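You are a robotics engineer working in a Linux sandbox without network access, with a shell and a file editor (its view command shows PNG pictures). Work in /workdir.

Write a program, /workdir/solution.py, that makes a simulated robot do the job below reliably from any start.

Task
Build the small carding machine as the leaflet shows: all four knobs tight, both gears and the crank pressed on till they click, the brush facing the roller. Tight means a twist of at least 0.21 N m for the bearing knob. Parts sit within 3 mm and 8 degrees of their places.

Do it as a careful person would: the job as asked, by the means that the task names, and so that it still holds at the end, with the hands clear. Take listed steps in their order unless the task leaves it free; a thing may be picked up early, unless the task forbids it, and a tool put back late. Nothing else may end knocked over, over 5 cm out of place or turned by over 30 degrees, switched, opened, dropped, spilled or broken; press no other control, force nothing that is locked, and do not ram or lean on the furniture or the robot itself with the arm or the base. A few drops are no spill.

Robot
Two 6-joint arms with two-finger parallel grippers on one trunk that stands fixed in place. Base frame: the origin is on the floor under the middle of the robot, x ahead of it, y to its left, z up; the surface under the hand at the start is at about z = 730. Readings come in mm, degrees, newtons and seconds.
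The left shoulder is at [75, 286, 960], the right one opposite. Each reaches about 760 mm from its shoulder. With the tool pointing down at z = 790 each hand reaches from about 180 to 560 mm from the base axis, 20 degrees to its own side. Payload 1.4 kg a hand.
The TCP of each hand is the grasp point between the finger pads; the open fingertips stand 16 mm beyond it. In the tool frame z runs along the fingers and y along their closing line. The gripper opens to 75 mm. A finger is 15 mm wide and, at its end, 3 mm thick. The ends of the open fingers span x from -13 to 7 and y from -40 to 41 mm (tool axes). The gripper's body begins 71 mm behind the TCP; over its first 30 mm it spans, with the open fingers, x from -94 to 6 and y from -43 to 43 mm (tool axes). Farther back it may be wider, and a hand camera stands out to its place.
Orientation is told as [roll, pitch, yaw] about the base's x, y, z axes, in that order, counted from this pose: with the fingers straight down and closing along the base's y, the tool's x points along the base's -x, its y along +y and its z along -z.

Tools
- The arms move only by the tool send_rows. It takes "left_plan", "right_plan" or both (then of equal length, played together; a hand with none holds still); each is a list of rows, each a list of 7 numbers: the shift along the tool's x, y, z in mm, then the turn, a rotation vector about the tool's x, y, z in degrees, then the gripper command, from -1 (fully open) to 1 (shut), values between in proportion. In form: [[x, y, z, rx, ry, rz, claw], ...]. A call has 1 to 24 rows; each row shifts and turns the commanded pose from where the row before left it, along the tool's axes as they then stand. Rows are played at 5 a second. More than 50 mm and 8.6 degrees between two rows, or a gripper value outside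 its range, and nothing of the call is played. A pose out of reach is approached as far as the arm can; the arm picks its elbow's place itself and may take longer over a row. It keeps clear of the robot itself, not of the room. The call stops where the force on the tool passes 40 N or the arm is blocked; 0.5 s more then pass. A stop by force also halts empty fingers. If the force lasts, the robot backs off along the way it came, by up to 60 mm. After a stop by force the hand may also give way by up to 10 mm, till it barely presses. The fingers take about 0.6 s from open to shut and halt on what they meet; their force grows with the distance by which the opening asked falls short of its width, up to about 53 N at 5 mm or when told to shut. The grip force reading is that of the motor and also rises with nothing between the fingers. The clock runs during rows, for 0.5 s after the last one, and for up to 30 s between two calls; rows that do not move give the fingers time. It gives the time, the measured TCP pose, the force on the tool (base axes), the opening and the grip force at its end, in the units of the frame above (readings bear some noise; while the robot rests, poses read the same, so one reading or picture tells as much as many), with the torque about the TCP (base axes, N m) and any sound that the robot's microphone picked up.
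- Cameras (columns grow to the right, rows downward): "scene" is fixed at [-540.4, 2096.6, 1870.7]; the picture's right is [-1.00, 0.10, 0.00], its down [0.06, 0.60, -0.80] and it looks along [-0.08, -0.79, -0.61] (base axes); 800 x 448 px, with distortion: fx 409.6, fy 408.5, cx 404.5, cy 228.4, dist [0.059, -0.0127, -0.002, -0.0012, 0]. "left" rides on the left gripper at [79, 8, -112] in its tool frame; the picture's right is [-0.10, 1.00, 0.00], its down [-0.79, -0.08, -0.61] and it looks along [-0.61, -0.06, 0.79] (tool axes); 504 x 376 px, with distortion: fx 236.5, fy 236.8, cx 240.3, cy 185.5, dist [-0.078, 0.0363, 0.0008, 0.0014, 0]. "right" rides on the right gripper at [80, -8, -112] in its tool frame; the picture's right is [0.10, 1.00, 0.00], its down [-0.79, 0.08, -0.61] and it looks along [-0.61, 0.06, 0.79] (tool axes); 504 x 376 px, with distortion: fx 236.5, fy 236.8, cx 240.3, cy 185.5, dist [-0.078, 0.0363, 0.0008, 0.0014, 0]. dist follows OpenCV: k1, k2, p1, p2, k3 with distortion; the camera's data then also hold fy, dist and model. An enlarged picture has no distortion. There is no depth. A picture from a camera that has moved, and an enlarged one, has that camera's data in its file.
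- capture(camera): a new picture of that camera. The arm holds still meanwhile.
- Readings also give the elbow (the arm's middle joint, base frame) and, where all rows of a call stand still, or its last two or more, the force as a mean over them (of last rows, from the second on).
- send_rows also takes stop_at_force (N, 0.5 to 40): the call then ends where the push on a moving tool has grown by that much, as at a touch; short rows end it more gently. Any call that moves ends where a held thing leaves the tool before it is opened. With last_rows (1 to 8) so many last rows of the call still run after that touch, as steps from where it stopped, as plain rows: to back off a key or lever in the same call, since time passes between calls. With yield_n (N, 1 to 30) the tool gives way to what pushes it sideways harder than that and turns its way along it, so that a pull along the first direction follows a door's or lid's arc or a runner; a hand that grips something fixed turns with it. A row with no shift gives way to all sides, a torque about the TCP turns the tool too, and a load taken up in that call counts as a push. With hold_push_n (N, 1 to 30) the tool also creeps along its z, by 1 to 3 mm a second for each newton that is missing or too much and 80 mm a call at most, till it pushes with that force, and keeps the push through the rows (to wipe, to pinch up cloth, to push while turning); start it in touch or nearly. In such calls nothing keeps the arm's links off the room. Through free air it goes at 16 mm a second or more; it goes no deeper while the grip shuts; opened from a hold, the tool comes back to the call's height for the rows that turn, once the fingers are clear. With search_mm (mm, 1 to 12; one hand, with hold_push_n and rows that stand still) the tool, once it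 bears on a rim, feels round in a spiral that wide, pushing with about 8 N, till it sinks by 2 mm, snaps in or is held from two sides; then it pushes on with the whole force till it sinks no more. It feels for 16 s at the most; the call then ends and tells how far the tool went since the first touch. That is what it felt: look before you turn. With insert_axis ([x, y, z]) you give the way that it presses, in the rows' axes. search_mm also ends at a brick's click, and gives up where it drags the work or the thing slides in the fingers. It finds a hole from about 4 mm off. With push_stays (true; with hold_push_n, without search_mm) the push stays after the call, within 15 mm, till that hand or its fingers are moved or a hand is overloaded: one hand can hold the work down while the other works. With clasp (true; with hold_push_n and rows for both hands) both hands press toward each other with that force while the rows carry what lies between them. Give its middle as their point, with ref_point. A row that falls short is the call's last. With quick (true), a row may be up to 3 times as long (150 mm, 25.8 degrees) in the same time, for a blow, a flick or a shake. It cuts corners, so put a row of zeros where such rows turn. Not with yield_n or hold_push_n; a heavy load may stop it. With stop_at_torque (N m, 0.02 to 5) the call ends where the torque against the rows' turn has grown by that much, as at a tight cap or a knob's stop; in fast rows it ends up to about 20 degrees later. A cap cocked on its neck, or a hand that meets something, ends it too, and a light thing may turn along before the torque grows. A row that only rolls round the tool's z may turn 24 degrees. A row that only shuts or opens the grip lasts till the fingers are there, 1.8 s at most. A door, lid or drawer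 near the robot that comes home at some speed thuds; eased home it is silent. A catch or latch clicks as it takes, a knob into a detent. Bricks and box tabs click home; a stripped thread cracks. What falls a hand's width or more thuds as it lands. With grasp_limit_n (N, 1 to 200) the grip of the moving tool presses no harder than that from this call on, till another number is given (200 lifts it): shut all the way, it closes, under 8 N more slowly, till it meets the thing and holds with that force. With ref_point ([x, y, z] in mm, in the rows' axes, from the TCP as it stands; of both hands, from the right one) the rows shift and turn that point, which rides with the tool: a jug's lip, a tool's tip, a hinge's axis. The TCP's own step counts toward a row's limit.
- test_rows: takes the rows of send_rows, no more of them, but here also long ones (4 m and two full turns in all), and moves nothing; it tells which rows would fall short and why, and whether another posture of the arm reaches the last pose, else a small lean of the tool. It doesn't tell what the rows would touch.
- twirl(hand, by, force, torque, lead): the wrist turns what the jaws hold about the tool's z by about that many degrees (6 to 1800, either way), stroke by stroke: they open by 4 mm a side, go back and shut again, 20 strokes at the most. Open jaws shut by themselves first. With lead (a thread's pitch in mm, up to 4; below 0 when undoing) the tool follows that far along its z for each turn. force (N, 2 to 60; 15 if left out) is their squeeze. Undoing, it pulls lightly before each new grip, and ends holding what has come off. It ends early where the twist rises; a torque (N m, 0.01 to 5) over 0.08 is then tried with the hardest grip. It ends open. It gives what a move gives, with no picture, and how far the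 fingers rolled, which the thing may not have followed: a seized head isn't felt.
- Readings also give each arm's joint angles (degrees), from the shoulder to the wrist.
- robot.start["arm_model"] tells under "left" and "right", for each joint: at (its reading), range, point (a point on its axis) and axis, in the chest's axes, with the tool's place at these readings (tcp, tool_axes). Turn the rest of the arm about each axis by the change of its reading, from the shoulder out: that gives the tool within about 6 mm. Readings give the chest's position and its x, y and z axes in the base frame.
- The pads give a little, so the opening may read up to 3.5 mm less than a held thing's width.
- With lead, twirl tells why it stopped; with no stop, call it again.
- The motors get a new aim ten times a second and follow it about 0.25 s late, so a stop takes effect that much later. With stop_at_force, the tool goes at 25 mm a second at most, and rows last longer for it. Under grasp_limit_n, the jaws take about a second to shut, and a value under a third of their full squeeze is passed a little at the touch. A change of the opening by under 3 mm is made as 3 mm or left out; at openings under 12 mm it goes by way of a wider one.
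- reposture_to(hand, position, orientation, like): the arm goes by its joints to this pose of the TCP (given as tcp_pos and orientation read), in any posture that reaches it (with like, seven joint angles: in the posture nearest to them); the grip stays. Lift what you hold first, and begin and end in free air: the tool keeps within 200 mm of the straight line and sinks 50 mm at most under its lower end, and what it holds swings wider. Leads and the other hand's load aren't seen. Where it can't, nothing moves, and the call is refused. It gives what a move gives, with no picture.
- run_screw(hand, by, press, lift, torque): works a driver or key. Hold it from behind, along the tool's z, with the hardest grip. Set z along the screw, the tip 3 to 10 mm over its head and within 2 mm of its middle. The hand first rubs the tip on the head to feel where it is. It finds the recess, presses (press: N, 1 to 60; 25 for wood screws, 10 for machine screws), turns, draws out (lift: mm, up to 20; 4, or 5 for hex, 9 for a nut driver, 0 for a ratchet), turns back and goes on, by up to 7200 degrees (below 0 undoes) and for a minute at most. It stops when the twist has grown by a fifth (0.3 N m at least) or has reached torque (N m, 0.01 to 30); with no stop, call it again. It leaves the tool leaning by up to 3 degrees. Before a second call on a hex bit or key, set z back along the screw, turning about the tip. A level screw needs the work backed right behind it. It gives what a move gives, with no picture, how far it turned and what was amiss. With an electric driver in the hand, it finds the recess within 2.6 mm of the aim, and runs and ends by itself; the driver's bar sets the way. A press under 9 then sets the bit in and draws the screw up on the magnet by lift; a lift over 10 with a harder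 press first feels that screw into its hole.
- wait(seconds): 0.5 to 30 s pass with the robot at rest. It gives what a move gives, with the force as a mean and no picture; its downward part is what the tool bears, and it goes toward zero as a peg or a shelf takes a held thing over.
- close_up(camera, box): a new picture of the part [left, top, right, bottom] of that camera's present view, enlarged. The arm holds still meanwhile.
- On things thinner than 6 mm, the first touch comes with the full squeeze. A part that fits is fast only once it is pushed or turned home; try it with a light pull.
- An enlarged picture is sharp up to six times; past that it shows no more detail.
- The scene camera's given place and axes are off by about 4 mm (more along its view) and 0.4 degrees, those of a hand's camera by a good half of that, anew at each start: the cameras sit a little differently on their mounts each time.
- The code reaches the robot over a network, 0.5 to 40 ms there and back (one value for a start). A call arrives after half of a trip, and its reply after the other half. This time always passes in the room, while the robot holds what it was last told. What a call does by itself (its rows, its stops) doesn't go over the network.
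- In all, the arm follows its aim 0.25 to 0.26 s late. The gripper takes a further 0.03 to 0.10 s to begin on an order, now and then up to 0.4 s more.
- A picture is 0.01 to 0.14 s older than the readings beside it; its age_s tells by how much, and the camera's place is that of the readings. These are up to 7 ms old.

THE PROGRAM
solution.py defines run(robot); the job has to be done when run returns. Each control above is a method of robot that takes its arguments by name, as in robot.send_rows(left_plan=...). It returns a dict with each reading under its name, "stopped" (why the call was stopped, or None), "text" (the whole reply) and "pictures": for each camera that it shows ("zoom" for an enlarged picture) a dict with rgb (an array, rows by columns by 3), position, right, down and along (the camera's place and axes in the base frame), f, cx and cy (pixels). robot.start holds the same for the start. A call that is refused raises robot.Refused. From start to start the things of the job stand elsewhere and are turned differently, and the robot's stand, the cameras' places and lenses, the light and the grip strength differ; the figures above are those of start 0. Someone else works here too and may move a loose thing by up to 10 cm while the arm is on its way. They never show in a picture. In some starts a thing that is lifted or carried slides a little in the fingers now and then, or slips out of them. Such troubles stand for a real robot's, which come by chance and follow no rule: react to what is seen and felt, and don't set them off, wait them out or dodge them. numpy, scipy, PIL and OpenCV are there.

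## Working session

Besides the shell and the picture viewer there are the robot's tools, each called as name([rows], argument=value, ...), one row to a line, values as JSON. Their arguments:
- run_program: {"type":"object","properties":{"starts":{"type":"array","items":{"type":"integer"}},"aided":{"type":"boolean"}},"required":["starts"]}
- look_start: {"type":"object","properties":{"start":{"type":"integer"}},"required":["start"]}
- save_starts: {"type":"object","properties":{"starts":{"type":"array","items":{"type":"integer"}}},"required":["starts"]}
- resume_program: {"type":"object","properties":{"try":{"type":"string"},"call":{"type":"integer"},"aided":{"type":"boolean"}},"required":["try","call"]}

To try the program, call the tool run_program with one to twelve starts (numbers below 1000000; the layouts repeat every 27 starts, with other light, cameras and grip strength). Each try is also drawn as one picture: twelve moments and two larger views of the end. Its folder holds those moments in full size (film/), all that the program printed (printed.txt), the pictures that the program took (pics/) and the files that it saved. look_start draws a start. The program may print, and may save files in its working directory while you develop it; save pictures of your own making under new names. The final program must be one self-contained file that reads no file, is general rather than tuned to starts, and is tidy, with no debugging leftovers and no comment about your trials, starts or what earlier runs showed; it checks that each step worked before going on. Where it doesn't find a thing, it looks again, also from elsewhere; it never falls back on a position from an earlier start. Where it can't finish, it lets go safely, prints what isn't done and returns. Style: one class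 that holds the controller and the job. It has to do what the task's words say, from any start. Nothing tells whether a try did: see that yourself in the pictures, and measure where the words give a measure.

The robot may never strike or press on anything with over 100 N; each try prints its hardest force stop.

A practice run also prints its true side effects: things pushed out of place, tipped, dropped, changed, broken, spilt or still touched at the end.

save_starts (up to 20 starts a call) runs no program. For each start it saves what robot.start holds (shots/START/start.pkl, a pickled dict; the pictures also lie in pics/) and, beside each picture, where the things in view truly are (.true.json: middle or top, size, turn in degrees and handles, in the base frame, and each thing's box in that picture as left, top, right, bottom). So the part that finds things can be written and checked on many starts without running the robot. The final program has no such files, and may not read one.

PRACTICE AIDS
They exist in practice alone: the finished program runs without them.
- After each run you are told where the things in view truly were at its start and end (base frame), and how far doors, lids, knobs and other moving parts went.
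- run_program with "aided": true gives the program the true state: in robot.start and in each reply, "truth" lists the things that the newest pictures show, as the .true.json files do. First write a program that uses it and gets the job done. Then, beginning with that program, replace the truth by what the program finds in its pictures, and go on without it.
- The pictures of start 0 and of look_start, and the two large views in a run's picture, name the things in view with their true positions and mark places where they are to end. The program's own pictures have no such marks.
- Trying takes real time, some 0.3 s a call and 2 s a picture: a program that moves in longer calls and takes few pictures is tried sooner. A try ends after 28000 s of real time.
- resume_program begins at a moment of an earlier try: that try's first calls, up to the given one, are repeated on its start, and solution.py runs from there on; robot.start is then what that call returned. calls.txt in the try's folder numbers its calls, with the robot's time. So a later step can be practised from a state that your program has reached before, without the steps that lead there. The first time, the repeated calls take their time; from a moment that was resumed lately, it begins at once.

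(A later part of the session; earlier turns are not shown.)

```bash
cd /workdir; cat dev/src/i_tpress.py dev/src/j_job.py dev/src/c_kit2.py
```

```text
    # ------------------------------------------------------------ pressing

    def bearings(self, hand, face, force, run=0.0):
        """Tool poses on a face (z outward) whose fingertips bear on it either side of its middle, with their costs.

        The face gives way by run.
        """
        around, tilt = grid(np.arange(0, 360, 15), np.arange(-45, 46, 15))
        tips = np.c_[-6 * np.sign(tilt), 0 * tilt, 16 + 0 * tilt]
        tools = pose(R=spin(2, around) @ spin(1, 180 + tilt)) @ pose(-tips)
        near, way, widths = face @ pose(4 * Z) @ tools, face[:3, 2], np.full(len(tools), STRADDLE - SPARE)
        loose = [t for t in self.things if t.parent is self.frame and not any(t is place.part for place in self.seats)]
        costs = np.maximum(self.hold_costs(hand, near, widths, 10 * way, ()),
                           self.hold_costs(hand, shifted(near, -run * way), widths, 10 * way, loose))
        options = []
        for k in np.flatnonzero(np.isfinite(costs)):
            q = self.joints_for(hand, near[k])[0]
            effort = self.effort(hand, -force * way, face[:3, 3], q)
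            room = slack(self.as_read(hand, q) + effort)
            if room > 3:
                shapes = self.arm_shape(hand, q, STRADDLE), self.read_shape(hand, q, STRADDLE, effort)
                cost = costs[k] + np.abs(effort).max() / 1.5 + 40 / room
                options.append(SimpleNamespace(hand=hand, tool=tools[k], tip=tips[k], cost=cost, shapes=shapes))
        return sorted(options, key=lambda option: option.cost)[:30]

    def pair_of_bearings(self, top, hub, run):
        """The best way for one hand to bear down on the face top while the other pushes on the face hub."""
        options = []
        for hand in SIDE:
            for down, push in itertools.product(self.bearings(hand, top, HOLD_DOWN), self.bearings(OTHER[hand], hub, PUSHES[0], run)):
                true, seeming = (self.arms_gap(a[0][None], a[1], *b)[0] for a, b in zip(down.shapes, push.shapes))
                if true > 28:
                    options.append((down.cost + push.cost + max(25 - seeming, 0) / 2, down, push))
        if not options:
            raise Trouble('there is no room for both hands to press')
        return min(options, key=lambda option: option[0])[1:]

    def bear(self, hand, tool, face, newtons):
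        """Hold the tool at a pose and push against a face, with one force for each row."""
        efforts = np.outer(newtons, self.effort(hand, -face[:3, 2], face[:3, 3]))
        return self.trace(hand, np.array([tool] * len(efforts)), efforts)

    def press(self, thing, place):
        """Push a part along its axle till it clicks, while the other hand holds the frame down by the nearest knob."""
        short = self.offset(thing, place)[0][0]
        knob = min((other for other in self.seats if other.kind == 'knob'),
                   key=lambda other: length(other.home[:3, 3] - place.home[:3, 3]))

        def top():
            return self.where(knob.part) @ pose(33 * Z)

        def hub(out=short):
            return self.target(place, out) @ pose(-place.spots[0], spin(1, -90))

        down, push = self.pair_of_bearings(top(), hub(), short)
        self.rest(push.hand)
        for bearing, face in ((down, top), (push, hub)):
            self.ready(bearing.hand, STRADDLE)
            self.go_to(bearing.hand, self.joints_for(bearing.hand, face() @ pose(14 * Z) @ bearing.tool)[0])
            self.absorb(self.views_of(thing, [bearing.hand]))
        for bearing, face in ((down, top), (push, hub)):
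            self.settle(bearing.hand, face() @ bearing.tool, [bearing.tip], 1.2, face()[:3, 2], (6, 3))
        try:
            for force in PUSHES:
                self.bear(down.hand, top() @ down.tool, top(), np.linspace(5, HOLD_DOWN, 6))
                self.glide(push.hand, hub(2) @ push.tool, 3)
                self.bear(push.hand, hub(2) @ push.tool, hub(2), np.interp(range(12), (0, 5, 6, 11), (4, force, force, 0)))
                self.ease(down.hand, top() @ down.tool)
                if self.clicked:
                    return
            raise Trouble(f'the {place.name} does not click')
        finally:
            for bearing, face in ((push, hub), (down, top)):
                self.ease(bearing.hand, face() @ pose(14 * Z) @ bearing.tool)
            self.loosen(self.frame, BUDGE)

    # ------------------------------------------------------------ the job

    def prepare(self):
        """Find the board, turning the arms to other sides if need be, and then the parts on it."""
        swings = [25, 50, 5]
        while not self.find_bench([self.snap(hand) for hand in SIDE]):
            if not swings:
                raise Trouble('the board is not to be seen')
            swing = swings.pop(0)
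            for hand in SIDE:
                with contextlib.suppress(Trouble):
                    self.go_to(hand, self.rest_joints(hand) + swing * np.eye(6)[0])
        for kind in LOOSE:
            self.add_thing(kind, self.bench, np.eye(4), np.ones(6))
        for hand in SIDE:
            self.rest(hand)
        self.survey()

    def choose(self, place):
        """The part that is in a hand or on the seat already, or else the one that is most easily brought there."""
        parts = [t for t in self.named(place.kind) if not any(t is other.part for other in self.seats)]
        if any(t.lost for t in parts):
            self.survey()
        parts = [t for t in parts if not t.lost]
        if not parts:
            raise Trouble(f'no {place.kind} is to be seen')
        for thing in sorted(parts, key=lambda t: not isinstance(t.parent, str)):
            if len(parts) == 1 or isinstance(thing.parent, str) or length(self.offset(thing, place)).max() < 70:
                return thing
        ends, grips = self.end_costs(parts[0], place), GRIPS[place.kind]
        return min(parts, key=lambda t: min((grips.cost + cost + np.minimum(ends[hand], 30)).min()
                                            for hand, cost in self.start_costs(t).items()))

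    def mount(self, place):
        """Fill one seat of the leaflet, starting over after each trouble."""
        self.clicked = False
        for attempt in range(TRIES):
            self.whim = 2 * attempt * unit(self.random.normal(size=3))
            try:
                if attempt:
                    self.recover(attempt % 3 == 0)
                return self.fit_part(place)
            except Trouble as trouble:
                print(f'{place.name}: {trouble}')
        raise Trouble(f'the {place.name} could not be fitted')

    def fit_part(self, place):
        for arm in self.arms.values():
            if arm.load and arm.load.kind != place.kind:
                self.put_down(arm.load)
        self.stage(place)
        if place.axle is not None and not any(arm.load for arm in self.arms.values()):
            self.vacate([(FORECOURT, self.where(self.frame))])
        thing = self.choose(place)
        self.make_sure(thing)
        if not self.is_on(thing, place):
            self.fetch(thing, place)
            self.review(thing, place, self.set_on(thing, place))
            if not self.is_on(thing, place):
                thing.checked = False
                raise Trouble(f'the {place.name} does not sit right')
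        if place.kind == 'knob':
            self.screw(thing, place)
        if place.axle is not None and not self.clicked:
            self.press(thing, place)
        self.fasten(thing, place)

    def fasten(self, thing, place):
        """Count a part as mounted: from now on it rides on the frame, on its seat."""
        doubt = [0.9, 0.4, 0.2, 0.1, 0.1, 0.3] if 'roller' in place.kind else [0.4, 0.4, 0.2, 0.3, 0.3, 0.3]
        self.believe(thing, self.frame, inverse(self.where(self.frame)) @ self.target(place), doubt)
        place.part = thing

    def withdraw(self, hand):
        """Take a hand back, letting go of all but its load. A load that has gone is looked for below where it was."""
        arm, thing = self.arms[hand], self.arms[hand].load
        if thing and not self.holds(hand, arm.width):
            arm.load, thing.lost, thing.checked = None, True, False
            below = self.heights()(thing.model, self.where(thing)[None], np.ones(1, int))[0]
            self.believe(thing, self.bench, inverse(self.where(self.bench)) @ below, np.ones(6))
        if not arm.load and arm.claw == 1:
            self.fingers(hand, self.opening(hand) + SPARE)
        self.rest(hand)

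    def recover(self, afresh):
        """Get the hands clear and the frame's place right after a trouble; afresh, a held part is laid down too."""
        for hand in SIDE:
            with contextlib.suppress(Trouble):
                self.withdraw(hand)
        self.find_frame()
        for arm in self.arms.values():
            if arm.load and afresh:
                self.put_down(arm.load)

    def check(self):
        """Look the machine over. A seat whose part only rests on it, and has gone, counts as empty again."""
        self.match(self.find_frame(), self.with_riders(self.frame))
        for place in self.seats:
            thing = place.part
            if place.kind in ('chute', 'pick', 'brush') and thing.mass > 10 and thing.support < 0.4:
                place.part, thing.checked = None, False
                self.make_sure(thing)
                if self.is_on(thing, place):
                    self.fasten(thing, place)

    def clear_away(self):
        """Lay down whatever is still held and take both hands back."""
        for hand, arm in self.arms.items():
            for _ in range(3):
                with contextlib.suppress(Trouble):
                    self.withdraw(hand)
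                    if arm.load:
                        self.put_down(arm.load)
                        self.rest(hand)

    def build(self):
        """Work through the leaflet, and tell what came of it."""
        try:
            self.prepare()
            for _ in range(2):
                for place in self.seats:
                    if place.part is None:
                        self.mount(place)
                self.check()
                if all(place.part for place in self.seats):
                    break
        except Trouble as trouble:
            print(f'Stopped: {trouble}.')
        self.clear_away()
        missing = [place.name for place in self.seats if place.part is None]
        print('Not done: ' + ', '.join(missing) if missing else 'The carding machine is built.')


def run(robot):
    CardingMachineBuilder(robot).build()


# ---------------------------------------------------------------- grips and seats

SPARE = 10  # by so much the fingers stand wider than the part before and after a grip
BACK_OFF = 32  # from so far behind the grip the hand comes in
HOVER = 12  # so far short of the first touch a part is lined up with its seat
KNOB_OPENING = 42  # the fingers swing back round a knob at this width
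PITCH = 1.0
TWIST = 0.35  # N m at which a knob is left; it is tight from 0.21 on
FEEL = 2.5  # N with which a part feels for its seat
STRADDLE = 12  # the fingers' width when they press a part along an axle
HOLD_DOWN = 25  # N with which one hand holds the frame down while the other presses
PUSHES = (27, 33)  # N with which a part is pressed on, till it clicks
DRAG = 6  # N with which a hand starts to draw one end of the frame
HANDOVER = 8  # what passing a part from hand to hand costs when grips are compared
TOO_COSTLY = 60  # from this cost on, a part is rather laid down nearer first
LEANS = np.array([0, -8, 8, -16, 16, -24, 24])  # a distant part is taken askew, and rights itself between the fingers


def pinch(spot, axis, width, depths, cost=0.0, both_ways=False):
    """Grips that close along a coordinate axis on a spot, from all round; depth is the spot's z in the tool."""
    square = np.roll(np.eye(3), axis - 1, 0)
    return [(pose(spot, square @ spin(1, pitch) @ spin(2, roll)) @ pose(-depth * Z), width, cost + 0.3 * (depth - depths[0]))
            for pitch in range(0, 360, 10) for roll in (0, 180)[:1 + both_ways] for depth in depths]


def askew(tools, lean):
    """Tool poses leaned toward one finger, about the middle of the pads."""
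    return tools @ pose(8 * Z, spin(0, lean)) @ pose(-8 * Z)


def make_grips(kind, turns, *pinches):
    """All grips on a part. Those that differ only by one of the part's own symmetries form a family."""
    model = MODELS[kind]
    tool, width, cost = map(np.array, zip(*itertools.chain(*pinches)))
    centres = carry(tool, hand_centres(width + 5))
    gap = distance(model, centres.reshape(-1, 3)).reshape(len(tool), -1) - HAND_SPHERES[:, 3]
    fits, count = np.flatnonzero(gap.min(1) > 1), len(turns)
    return SimpleNamespace(tool=(turns[:, None] @ tool[fits]).reshape(-1, 4, 4), width=np.tile(width[fits], count),
                           cost=np.tile(cost[fits], count), turns=turns)


def symmetries(axis, step, flip=None):
    """Turns about an axis, and also upside down about the point flip."""
    turns = pose(R=spin(axis, np.arange(0, 360, step)))
    if flip is None:
        return turns
    return np.concatenate([turns, turns @ pose(flip, spin((axis + 1) % 3, 180)) @ inverse(pose(flip))])


def bar_grips(kind, height):
    places = [(0, 0, 18), (25, 0, 18), (55, 0, 18), (80, 0, 18), (0, 2, height), (65, 2, height), (88, 2, height)]
    return make_grips(kind, symmetries(2, 180), *[pinch((0, y, 0), axis, width, (11.5, 15), (y / 45) ** 2, True)
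                                                  for y, axis, width in places])


GRIPS = {
    'block': bar_grips('block', 16),
    'cap': bar_grips('cap', 14),
    'chute': make_grips('chute', symmetries(2, 180), *[pinch((0, y, 13), 0, 52, (10,), y / 40, True) for y in (0, 22, 44)],
                        *[pinch((24, y, 15), 0, 4, (12,), 3, True) for y in (-25, 0, 25)]),
    'small roller': make_grips('small roller', symmetries(0, 20), pinch((0, 0, 0), 1, 48.5, (4, 8), 2),
                               *[pinch((0, 0, r), 0, 60, (8,), 0, True) for r in (13.5, 16)]),
    'large roller': make_grips('large roller', symmetries(0, 20), *[pinch((0, 0, r), 0, 54, (8,), 0, True) for r in (24, 36)]),
    'washer': make_grips('washer', symmetries(2, 20, 2 * Z), pinch((0, 0, 2), 1, 21.8, (11, 13, 15))),
    'knob': make_grips('knob', symmetries(2, 15), pinch((0, 0, 27), 1, 28, (8, 12)), pinch((0, 0, 9), 1, 14.6, (10,), 4),
                       pinch((0, 0, 16.5), 2, 33, (10,), 5)[:1], pinch((0, 0, 16.5), 2, 33, (14,), 6)[:1]),
    'large gear': make_grips('large gear', symmetries(0, 20, 0 * Z), pinch((0, 0, 36), 0, 10, (8,)), pinch((0, 0, 48), 0, 10, (8,), 1)),
    'small gear': make_grips('small gear', symmetries(0, 20, 0 * Z), pinch((0, 0, 0), 1, 43, (10, 13)), pinch((0, 0, 15), 0, 10, (10,))),
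    'crank': make_grips('crank', symmetries(0, 360), pinch((0, 0, 0), 1, 23, (11, 13), 0, True), pinch((-1, 0, 32), 1, 13.4, (10,), 0, True),
                        pinch((-1, 0, 32), 0, 7.5, (8,), 1, True), *[pinch((x, 0, 55.5), axis, 16.4, (10,), 2, True) for x in (-20, -30) for axis in (1, 2)]),
    'pick': make_grips('pick', symmetries(2, 15), pinch((0, 0, 36), 1, 14.2, (6, 11)), pinch((0, 0, 16), 1, 14.2, (6, 11), 1)),
    'brush': make_grips('brush', symmetries(2, 360), *[pinch((0, 0, z), 0, 48, (8, 12), 0, True) for z in (14, 38)],
                        *[pinch((x, 0, 42), 1, 15.7, (10,), 2, True) for x in (-14, 0, 14)],
                        *[pinch((0, 0, -14), axis, 10.6, (10,), 9, True) for axis in (0, 1)]),
}


# The frame is drawn along the board by its near studs.
NEAR_STUDS = np.array([[-40, 108, 0], [-40, -108, 0.0]])
STUD_GRIPS = np.array([turn @ tool for turn in symmetries(2, 20) for z in (88, 108) for tool, _, _ in pinch((0, 0, z), 1, 6, (12,))])


def seat(name, kind, place, entry, spots, way=Z, turn=np.eye(3), rest=0, axle=None, hover=HOVER):
    """A part's place on the frame. Its spots meet the frame when it is still entry short of there, along way."""
    return SimpleNamespace(name=name, kind=kind, home=pose(place, turn), entry=entry, way=way, rest=rest, axle=axle,
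                           hover=hover, spots=np.array(spots, float), part=None)


def leaflet():
    """The seats in the order in which they are filled."""
    rails = {'far': 40, 'near': -40}
    studs = {f'{rail} {end}': (x, y) for rail, x in rails.items() for end, y in (('left', 108), ('right', -108))}
    return [
        seat('feed chute', 'chute', (0, 122.5, 48), 9, [(0, -27.5, 0), (0, 27.5, 0)]),
        *[seat(f'{rail} block', 'block', (x, 0, 74), 47, [(0, -108, -8), (0, 108, -8)]) for rail, x in rails.items()],
        seat('large roller', 'large roller', (0, -40.5, 82), 6, [(-40, 0, -5), (40, 0, -5)], hover=54),
        seat('small roller', 'small roller', (0, 40.5, 82), 6, [(-40, 0, -5), (40, 0, -5)], hover=26),
        *[seat(f'{rail} cap', 'cap', (x, 0, 89), 31, [(0, -108, -7), (0, 108, -7)]) for rail, x in rails.items()],
        *[seat(f'{stud} washer', 'washer', (*at, 96), 17, [(0, 0, 0)]) for stud, at in studs.items()],
        *[seat(f'{stud} knob', 'knob', (*at, 100), 13, [(0, 0, 0)], rest=6) for stud, at in studs.items()],
        seat('large gear', 'large gear', (-59, 40.5, 82), 10.5, [(5, 0, 0)], -X, rest=3.5, axle=4),
        seat('small gear', 'small gear', (-59, -40.5, 82), 24, [(5, 0, 0)], -X, rest=13, axle=3),
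        seat('crank', 'crank', (-71, -40.5, 82), 13, [(6, 0, 0)], -X, spin(0, 180), rest=3.5, axle=3),
        seat('pick', 'pick', (42, 172, 74), 50, [(0, 0, -50)]),
        seat('brush', 'brush', (0, -130, 62), 26, [(0, 0, -26)]),
    ]
```

```bash
cd /workdir; sed -n 95,204p dev/src/a_geometry.py; cat dev/ed.py; cat full.sh
```

```text
OTHER = {'left': 'right', 'right': 'left'}
JOINT_LOW = np.array([-148, -88, 2, -88, 2, -118.0])
JOINT_HIGH = np.array([173, 118, 175, 88, 178, 118.0])
SHOULDER = np.array([60, 300, 960.0])
SHOULDER_OUT, UPPER_ARM, FOREARM, WRIST = 20, 264, np.array([245, 0, 60.0]), 74
WRIST_TO_TCP = np.array([44, 0, 166.3])
FULL_OPENING = 75
STIFFNESS = np.radians([80, 80, 80, 10, 10, 10])  # N m for each degree that a joint is held off its aim


def forward(hand, q):
    """Tool poses for joint angles (..., 6), with a point on each joint's axis and those axes."""
    side, q = SIDE[hand], np.moveaxis(np.asarray(q, float), -1, 0)
    swing = spin(2, -side * q[0])
    upper = swing @ spin(1, q[1])
    fore = upper @ spin(1, q[2] - 90)
    pitch = fore @ spin(1, q[3])
    yaw = pitch @ spin(2, side * (q[4] - 90))
    R = yaw @ spin(0, -side * q[5]) @ spin(1, 90)
    base = SHOULDER * [1, side, 1] + 0 * swing[..., 0]
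    shoulder = base + SHOULDER_OUT * swing[..., 0]
    elbow = shoulder + UPPER_ARM * upper[..., 2]
    wrist = elbow + fore @ FOREARM
    centre = wrist + WRIST * pitch[..., 0]
    points = np.stack([base, shoulder, elbow, wrist, centre, centre], -2)
    across = swing[..., 1]
    axes = np.stack([-side * swing[..., 2], across, across, across, side * pitch[..., 2], -side * yaw[..., 0]], -2)
    return pose(centre + R @ WRIST_TO_TCP, R), points, axes


def backward(hand, T):
    """Joint angles for tool poses, and how much room (about mm) is left to the limits of the arm."""
    side, R = SIDE[hand], T[..., :3, :3]
    centre = T[..., :3, 3] - R @ WRIST_TO_TCP - SHOULDER * [1, side, 1]
    swing = np.degrees(np.arctan2(centre[..., 1], centre[..., 0]))
    M = spin(2, -swing) @ R @ spin(1, -90)
    pitch = np.arctan2(-M[..., 2, 0], M[..., 0, 0])
    yaw = np.degrees(np.arcsin(np.clip(M[..., 1, 0], -1, 1)))
    roll = np.degrees(np.arctan2(-M[..., 1, 2], M[..., 1, 1]))
    out = length(centre[..., :2]) - SHOULDER_OUT - WRIST * np.cos(pitch)
    up = centre[..., 2] + WRIST * np.sin(pitch)
    span, a, b = np.hypot(out, up), UPPER_ARM, length(FOREARM)
    lean = np.degrees(np.arctan2(out, up) - np.arccos(np.clip((a * a + span ** 2 - b * b) / (2 * a * span), -1, 1)))
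    bend = np.degrees(np.arccos(np.clip((span ** 2 - a * a - b * b) / (2 * a * b), -1, 1))
                      + np.arctan2(FOREARM[2], FOREARM[0]))
    q = np.stack([-side * swing, lean, bend, np.degrees(pitch) - lean - bend + 90, 90 + side * yaw, -side * roll], -1)
    return q, np.minimum(a + b - span, slack(q))


def slack(q):
    """How much room (about mm) joint angles leave to the stretched arm and to the joints' limits."""
    free = np.minimum(q - JOINT_LOW, JOINT_HIGH - q) - [6, 6, 0, 6, 20, 6]
    bend = np.radians(q[..., 2]) - np.arctan2(FOREARM[2], FOREARM[0])
    return np.minimum((UPPER_ARM + length(FOREARM)) * (1 - np.cos(np.maximum(bend, 0) / 2)), 4 * free.min(-1))


def strain(room):
    """The cost of working with little room: an arm that is nearly stretched follows its aim badly."""
    return 25 / room + (19 / room) ** 4


def weight_torques(hand, q):
    """Rough torque (N m) of the arm's own weight about each joint."""
    tool, points, axes = forward(hand, q)
    links = (points[..., 1:5, :] + points[..., 2:6, :]) / 2
    centres = np.concatenate([links, carry(tool, [[-35, 0, -90]])], -2)
    newtons = np.array([14, 10, 4.5, 4, 7.0])
    beyond = np.arange(5) >= np.arange(6)[:, None] - 1
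    arms = ((centres[..., None, :, :] - points[..., None, :]) * (newtons * beyond)[..., None]).sum(-2)
    return (np.cross(arms, -Z) * axes).sum(-1) / 1000


def hand_outline(opening):
    """Convex pieces of a hand in its tool frame, as corner points."""
    finger = np.array([[7.5, 0, 17], [7.5, 4, 17], [-7.5, 0, 17], [-7.5, 4, 17], [8, 0, -66], [8, 27, -66],
                       [8, 25, -48], [-58, 0, -41], [-58, 20, -41], [-58, 0, -66]]) + [0, opening / 2 - 0.5, 0]
    knuckle = np.array(list(itertools.product((-95, -50), (opening / 2 - 12, opening / 2 + 20), (-52, -66))))
    body = np.array(list(itertools.product((-95, 8), (-48, 48), (-62, -100))))
    return [finger, finger * [1, -1, 1], knuckle, knuckle * [1, -1, 1], body]


def hand_spheres():
    """Spheres (x, y, z, radius, finger side) that fill a shut hand in its tool frame."""
    rows = [(14, 1.8, (-5, 0, 5)), (7, 2.4, (-10, -3, 4.5)), (-1, 3.2, (-17, -7, 4)), (-10, 4.2, (-24, -15, -6, 3)),
            (-22, 6.5, (-33, -21, -10, 1)), (-36, 9.5, (-43, -28, -14, -2)), (-52, 12.5, (-50, -35, -20, -5))]
    spheres = [(x, side * r, z, r, side) for z, r, xs in rows for x in xs for side in (1, -1)]
    spheres += [(x, side * 6, -63, 13, side) for x in (-82, -66) for side in (1, -1)]
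    spheres += [(x, y, -78, 16, 0) for x in (-79, -55, -31, -8) for y in (-29, 0, 29)]
    spheres += [(-44, 0, z, 32, 0) for z in (-110, -140, -170, -195)] + [(-81, 0, -102, 19, 0)]
    spheres += [(x, 0, -125, 12, 0) for x in (0, 20, 40, 60)] + [(89, y, -122, 17, 0) for y in (-8, 8)]
    return np.array(spheres, float)


HAND_SPHERES = hand_spheres()


def hand_centres(opening):
    return HAND_SPHERES[:, :3] + np.multiply.outer(opening, HAND_SPHERES[:, 4:] * Y / 2)


def arm_spheres(hand, q):
    """Centres and radii of spheres round the links, from the wrist back to the shoulder."""
    _, points, axes = forward(hand, q)
    shoulder, elbow, wrist, centre = (points[..., k, :] for k in (1, 2, 3, 4))
    centres = [centre + 72 * SIDE[hand] * axes[..., 4, :]] + [wrist + s * (centre - wrist) for s in (0, 0.6)]
    centres += [wrist + s * (elbow - wrist) for s in (0.25, 0.5, 0.75, 1)]
    centres += [elbow + s * (shoulder - elbow) for s in (0.25, 0.5, 0.75)]
    return np.stack(centres, -2), np.array([44, 44, 44, 42, 45, 50, 55, 50, 50, 50.0])


def edit(f,*pairs):
    f='/workdir/dev/src/'+f;s=open(f).read()
    for a,b in pairs:
        assert s.count(a)==1,(s.count(a),a)
        s=s.replace(a,b)
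    open(f,'w').write(s)
def method(f,name,text):
    """replace a method (or function) by text"""
    import re
    f='/workdir/dev/src/'+f;s=open(f).read()
    m=re.search(r'^( *)(@staticmethod\n *)?def '+name+r'\(',s,re.M);ind=m.group(1)
    e=re.search(r'^(?: {0,%d})(def |@|# -|class |[A-Z_]+ =)'%len(ind),s[m.end():],re.M)
    end=m.end()+e.start() if e else len(s)
    open(f,'w').write(s[:m.start()]+(text.strip('\n')+('\n\n' if ind else '\n\n\n') if text else '')+s[end:])
#!/bin/bash
# whole job, traced; with RUN CP it goes on from a checkpoint
python3 /workdir/dev/build.py
if [ -z "$1" ]; then CP=None; else CP="'$(ls -d /workdir/runs/$1*|tail -1)/cp_$2.pkl'"; grep "CHECKPOINT ${2//_/ }\$" $(ls -d /workdir/runs/$1*|tail -1)/log.txt|tail -1; ls -d /workdir/runs/$1*|tail -1; fi
cat > /workdir/solution.py <<EOT
import sys;sys.path.insert(0,'/workdir/dev')
from tracing import *
def run(robot):
    cp=$CP
    b=begin(robot,cp)
    if cp: b.prepare=lambda:None
    try: b.build()
    except Exception as e: b.log(''.join(traceback.format_exc().splitlines(True)[-9:]));print('CRASH',repr(e))
    b.checkpoint('last')
EOT
```

```bash
cd /workdir; cat dev/src/d_state.py; sed -n 90,145p dev/src/c_kit.py
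```

```text
# ---------------------------------------------------------------- the controller and the job

# An arm's part of the filter state: joint offsets, joint flex per N m, arm mount, camera mount, and what holds
# for the present posture only: the joints' play and a shift of the tool.
OFFSET, FLEX, BASE, MOUNT, PLAY, SHIFT = (slice(k, k + 6) for k in range(0, 36, 6))
PASSING = slice(PLAY.start, None)
USUAL_FLEX = np.array([0, 0.05, 0.05, 0.5, 0.7, 0.7])
ARM_DOUBT = np.r_[[1.5, 1.5, 1.5, 3, 3, 3], 0.4 * USUAL_FLEX + 0.001, [3.0] * 3, [1.2] * 3, [1.6] * 3, [0.3] * 3,
                  [0.1, 0.07, 0.07, 0.13, 0.13, 0.15], [1.1] * 3]

TRIES = 6  # how often a seat is tried before the job is given up
FOUND = 0.55  # the share of its edges that must show for a thing to count as seen
LIKELY = 0.45  # the share that is enough where the thing is expected
GLARE = 205  # from this brightness on, metal shows no colour
SLIP = np.array([1.2, 0.15, 1.2, 0.4, 2.5, 0.4])  # how a held part may have moved in the fingers between two looks
BUDGE = np.array([0.6, 0.6, 0, 0, 0, 0.15])  # how the frame may have moved after a touch


class Trouble(Exception):
    """A step did not go as planned."""


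class CardingMachineBuilder:
    def __init__(self, robot):
        self.robot = robot
        self.reading = robot.start
        self.random = np.random.default_rng(0)
        self.things = []
        self.seats = leaflet()
        self.clicked = False
        self.whim = np.zeros(3)
        self.cov = np.zeros((0, 0))
        self.arms = {}
        for hand in SIDE:
            lens = robot.start['pictures'][hand]
            read = self.read_pose(hand)
            self.arms[hand] = SimpleNamespace(
                slot=self.new_slot(ARM_DOUBT), errors=np.zeros(len(ARM_DOUBT)), lens=lens, gain=np.ones(3),
                mount=inverse(read) @ self.picture_pose(lens), aim=read, sag=np.zeros(6), claw=-1.0, load=None, width=0.0,
                joints=self.read_joints(hand))
        self.bench = self.add_thing('bench', None, np.eye(4), [25, 30, 3, 0.1, 0.1, 3])
        self.frame = self.add_thing('frame', self.bench, FRAME_HOME, [1, 1, 0.1, 0.05, 0.05, 0.3])
        for kind, place in HOLDERS:
            self.add_thing(kind, self.bench, pose(place), [0.7, 0.7, 0.3, 1, 1, 1])

    # ------------------------------------------------------------ what is believed

    def new_slot(self, doubt):
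        start = len(self.cov)
        self.cov = np.pad(self.cov, (0, len(doubt)))
        self.cov[start:, start:] = np.diag(np.square(doubt))
        return slice(start, len(self.cov))

    def add_thing(self, kind, parent, local, doubt):
        """Enter a thing that rides on parent: a thing, a hand's name, or None for the room."""
        thing = SimpleNamespace(kind=kind, model=MODELS[kind], parent=parent, local=local, slot=self.new_slot(doubt),
                                lost=True, checked=True, left_at=None, support=0.0, mass=0.0, evidence=0.0,
                                margin=0.0)
        self.things.append(thing)
        return thing

    def believe(self, thing, parent, local, doubt):
        """Replace what is known of a thing's place."""
        thing.parent, thing.local, thing.lost = parent, local, False
        self.cov[thing.slot] = self.cov[:, thing.slot] = 0
        self.loosen(thing, doubt)

    def loosen(self, thing, doubt, pivot=None):
        """Add doubt along and about the parent's axes; the turns are about the pivot or the thing's origin."""
        spread = np.diag(np.array(doubt, float))
        if pivot is not None:
            spread[:3, 3:] = np.cross(np.radians(spread[3:, 3:]), thing.local[:3, 3] - pivot).T
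        self.cov[thing.slot, thing.slot] += spread @ spread.T

    def mistrust(self, hand):
        """Allow for the tool standing much farther from its readings than is usual."""
        entries = np.arange(len(self.cov))[self.arms[hand].slot][PASSING]
        self.cov[entries, entries] += np.square(4 * ARM_DOUBT[PASSING])

    def read_pose(self, hand):
        R = Rotation.from_euler('xyz', self.reading[hand + '_orientation'], degrees=True).as_matrix()
        return pose(self.reading[hand + '_tcp_pos'], R @ DOWN)

    def read_joints(self, hand):
        return np.delete(self.reading[hand + '_joint angles'], 2)

    def opening(self, hand):
        return self.reading[hand + '_width']

    @staticmethod
    def picture_pose(picture):
        u, _, vt = np.linalg.svd(np.column_stack([picture['right'], picture['down'], picture['along']]))
        return pose(picture['position'], u @ vt)

    def joint_error(self, hand, q):
        errors = self.arms[hand].errors
        return errors[OFFSET] + errors[PLAY] + (USUAL_FLEX + errors[FLEX]) * weight_torques(hand, q)

    def base_error(self, hand):
        shoulder, errors = pose(SHOULDER * [1, SIDE[hand], 1]), self.arms[hand].errors
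        return shifted(nudged(shoulder, errors[BASE]), errors[SHIFT]) @ inverse(shoulder)

    def tool_at(self, hand, q):
        return self.base_error(hand) @ forward(hand, q)[0]

    def joints_for(self, hand, tools):
        """True joint angles for true tool poses, and the room that is left, also to what the robot reads."""
        q, room = backward(hand, inverse(self.base_error(hand)) @ tools)
        return q, np.minimum(room, slack(q - self.arms[hand].errors[OFFSET]))

    def joints(self, hand):
        q = self.read_joints(hand)
        return q + self.joint_error(hand, q)

    def where(self, what):
        """The true pose of a thing or of a hand's tool."""
        if what is None:
            return np.eye(4)
        if isinstance(what, str):
            read, true = forward(what, [self.read_joints(what), self.joints(what)])[0]
            return self.base_error(what) @ true @ inverse(read) @ self.read_pose(what)
        return self.where(what.parent) @ what.local

    def sensitivity(self, what):
        """How a thing or a tool moves with each entry of the filter state, as twists."""
        M = np.zeros((6, len(self.cov)))
        if isinstance(what, str):
            _, points, axes = forward(what, self.joints(what))
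            each = np.radians(np.c_[np.cross(points, axes), axes]).T
            flex = each * weight_torques(what, self.read_joints(what))
            M[:, self.arms[what].slot] = np.c_[each, flex, twists(points[0]), np.zeros((6, 6)), each, np.eye(6, 3)]
        elif what is not None:
            parent = self.where(what.parent)
            M = self.sensitivity(what.parent)
            M[:, what.slot] = twists((parent @ what.local)[:3, 3], parent[:3, :3])
        return M

    def camera(self, hand):
        arm = self.arms[hand]
        return self.where(hand) @ nudged(arm.mount, arm.errors[MOUNT])

    def camera_sensitivity(self, hand):
        M = self.sensitivity(hand)
        M[:, self.arms[hand].slot][:, MOUNT] = twists(self.camera(hand)[:3, 3], self.where(hand)[:3, :3])
        return M

    def correct(self, change):
        for arm in self.arms.values():
            arm.errors = arm.errors + change[arm.slot]
        for thing in self.things:
            if change[thing.slot].any():
                thing.local = nudged(thing.local, change[thing.slot])

    def snapshot(self):
        return self.cov.copy(), [a.errors for a in self.arms.values()], [t.local for t in self.things]

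    def restore(self, snapshot):
        self.cov = snapshot[0].copy()
        for arm, errors in zip(self.arms.values(), snapshot[1]):
            arm.errors = errors
        for thing, local in zip(self.things, snapshot[2]):
            thing.local = local

    def take_reading(self, reply):
        """Keep a move's readings. What was learned for one posture fades as the joints turn."""
        self.reading = reply
        self.clicked |= 'snap' in reply.get('heard', '')
        for hand, arm in self.arms.items():
            q = self.read_joints(hand)
            travel = np.abs(q - arm.joints)
            keep = np.exp(-np.r_[travel / 6 + travel.max() / 30, [travel[:3].max() / 60] * 3])
            entries = np.arange(len(self.cov))[arm.slot][PASSING]
            arm.joints, arm.errors = q, arm.errors.copy()
            arm.errors[PASSING] *= keep
            self.cov[entries] *= keep[:, None]
            self.cov[:, entries] *= keep
            self.cov[entries, entries] += (1 - keep ** 2) * ARM_DOUBT[PASSING] ** 2

            rod('brass', 2, (0, 0), 6.6, mark(33)), rod('hole', 2, (0, 0), 3.9, mark(33.1))]


def washer_shapes():
    return [rod('brass', 2, (0, 0), 10.9, (0, 4))] + [rod('hole', 2, (0, 0), 4.1, mark(z)) for z in (0, 4)]


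def pick_shapes():
    """The batt pick from the lower end of its handle."""
    return [rod('brown', 2, (0, 0), 7.1, (0, 54), fillet=4, sharp=0.6), rod('steel', 2, (0, 0), 1.5, (-50, 0))]


def brush_shapes():
    """The brush from the root of its peg, with the bristles toward +y."""
    return [box('red', (-5.3, 5.3), (-5.3, 5.3), (-26, 0)), box('red', (-24, 24), (-8, 7.7), (0, 50), fillet=1.5),
            box('black', (-20.5, 20.5), (7.7, 31.5), (9, 30.5), sharp=0.3)]


MODELS = {
    'bench': make_model(bench_shapes()),
    'frame': make_model(frame_shapes()),
    'block': bar_model('pale', 16, 1),
    'cap': bar_model('brown', 14, -1),
    'chute': make_model(chute_shapes(), spin(1, [0, 180])),
    'small roller': make_model(roller_shapes(18, 65), spin(2, [0, 180])),
    'large roller': make_model(roller_shapes(48, 78), spin(2, [0, 180])),
    'washer': make_model(washer_shapes()),
    'knob': make_model(knob_shapes()),
    'large gear': make_model(gear_shapes(60.5)),
    'small gear': make_model(gear_shapes(22)),
    'crank': make_model(crank_shapes()),
    'pick': make_model(pick_shapes()),
    'brush': make_model(brush_shapes()),
}

TRUNK = make_model([rod('black', 2, (0, 0), 75, (0, 1800)), box('black', (-300, 173), (-440, 440), (794, 862)),
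                    rod('black', 2, (60, 300), 64, (862, 1020)), rod('black', 2, (60, -300), 64, (862, 1020))])

# The room that gears and crank need in front of the frame.
FORECOURT = make_model([box('pale', (-145, -52), (-90, 100), (0, 80))])

# The room that a hand likes to have round a part.
ELBOW_ROOM = make_model([rod('pale', 2, (0, 0), 55, (-60, 100))])

WEIGHTS = dict.fromkeys(MODELS, 0.3) | {'large roller': 3.0, 'small roller': 1.1}  # N

BOARD_HEIGHT = 739
FRAME_HOME = pose([95, -15, 0])

# Where the board's holders keep their parts.
HOLDERS = [('small roller', (90, -262.5, 29)), ('large roller', (90, 257.5, 59)), ('large gear', (-65, 253.3, 59.5)),
           ('small gear', (-55, -200.5, 20.5)), ('crank', (-41, -280, 11.5)), ('pick', (-55, 5, 52))]
LOOSE = ['chute', 'brush'] + 2 * ['block'] + 2 * ['cap'] + 4 * ['knob']
HOLDERS += [('washer', (-130, y, 8)) for y in (-90, -140, -190, -240)]
```

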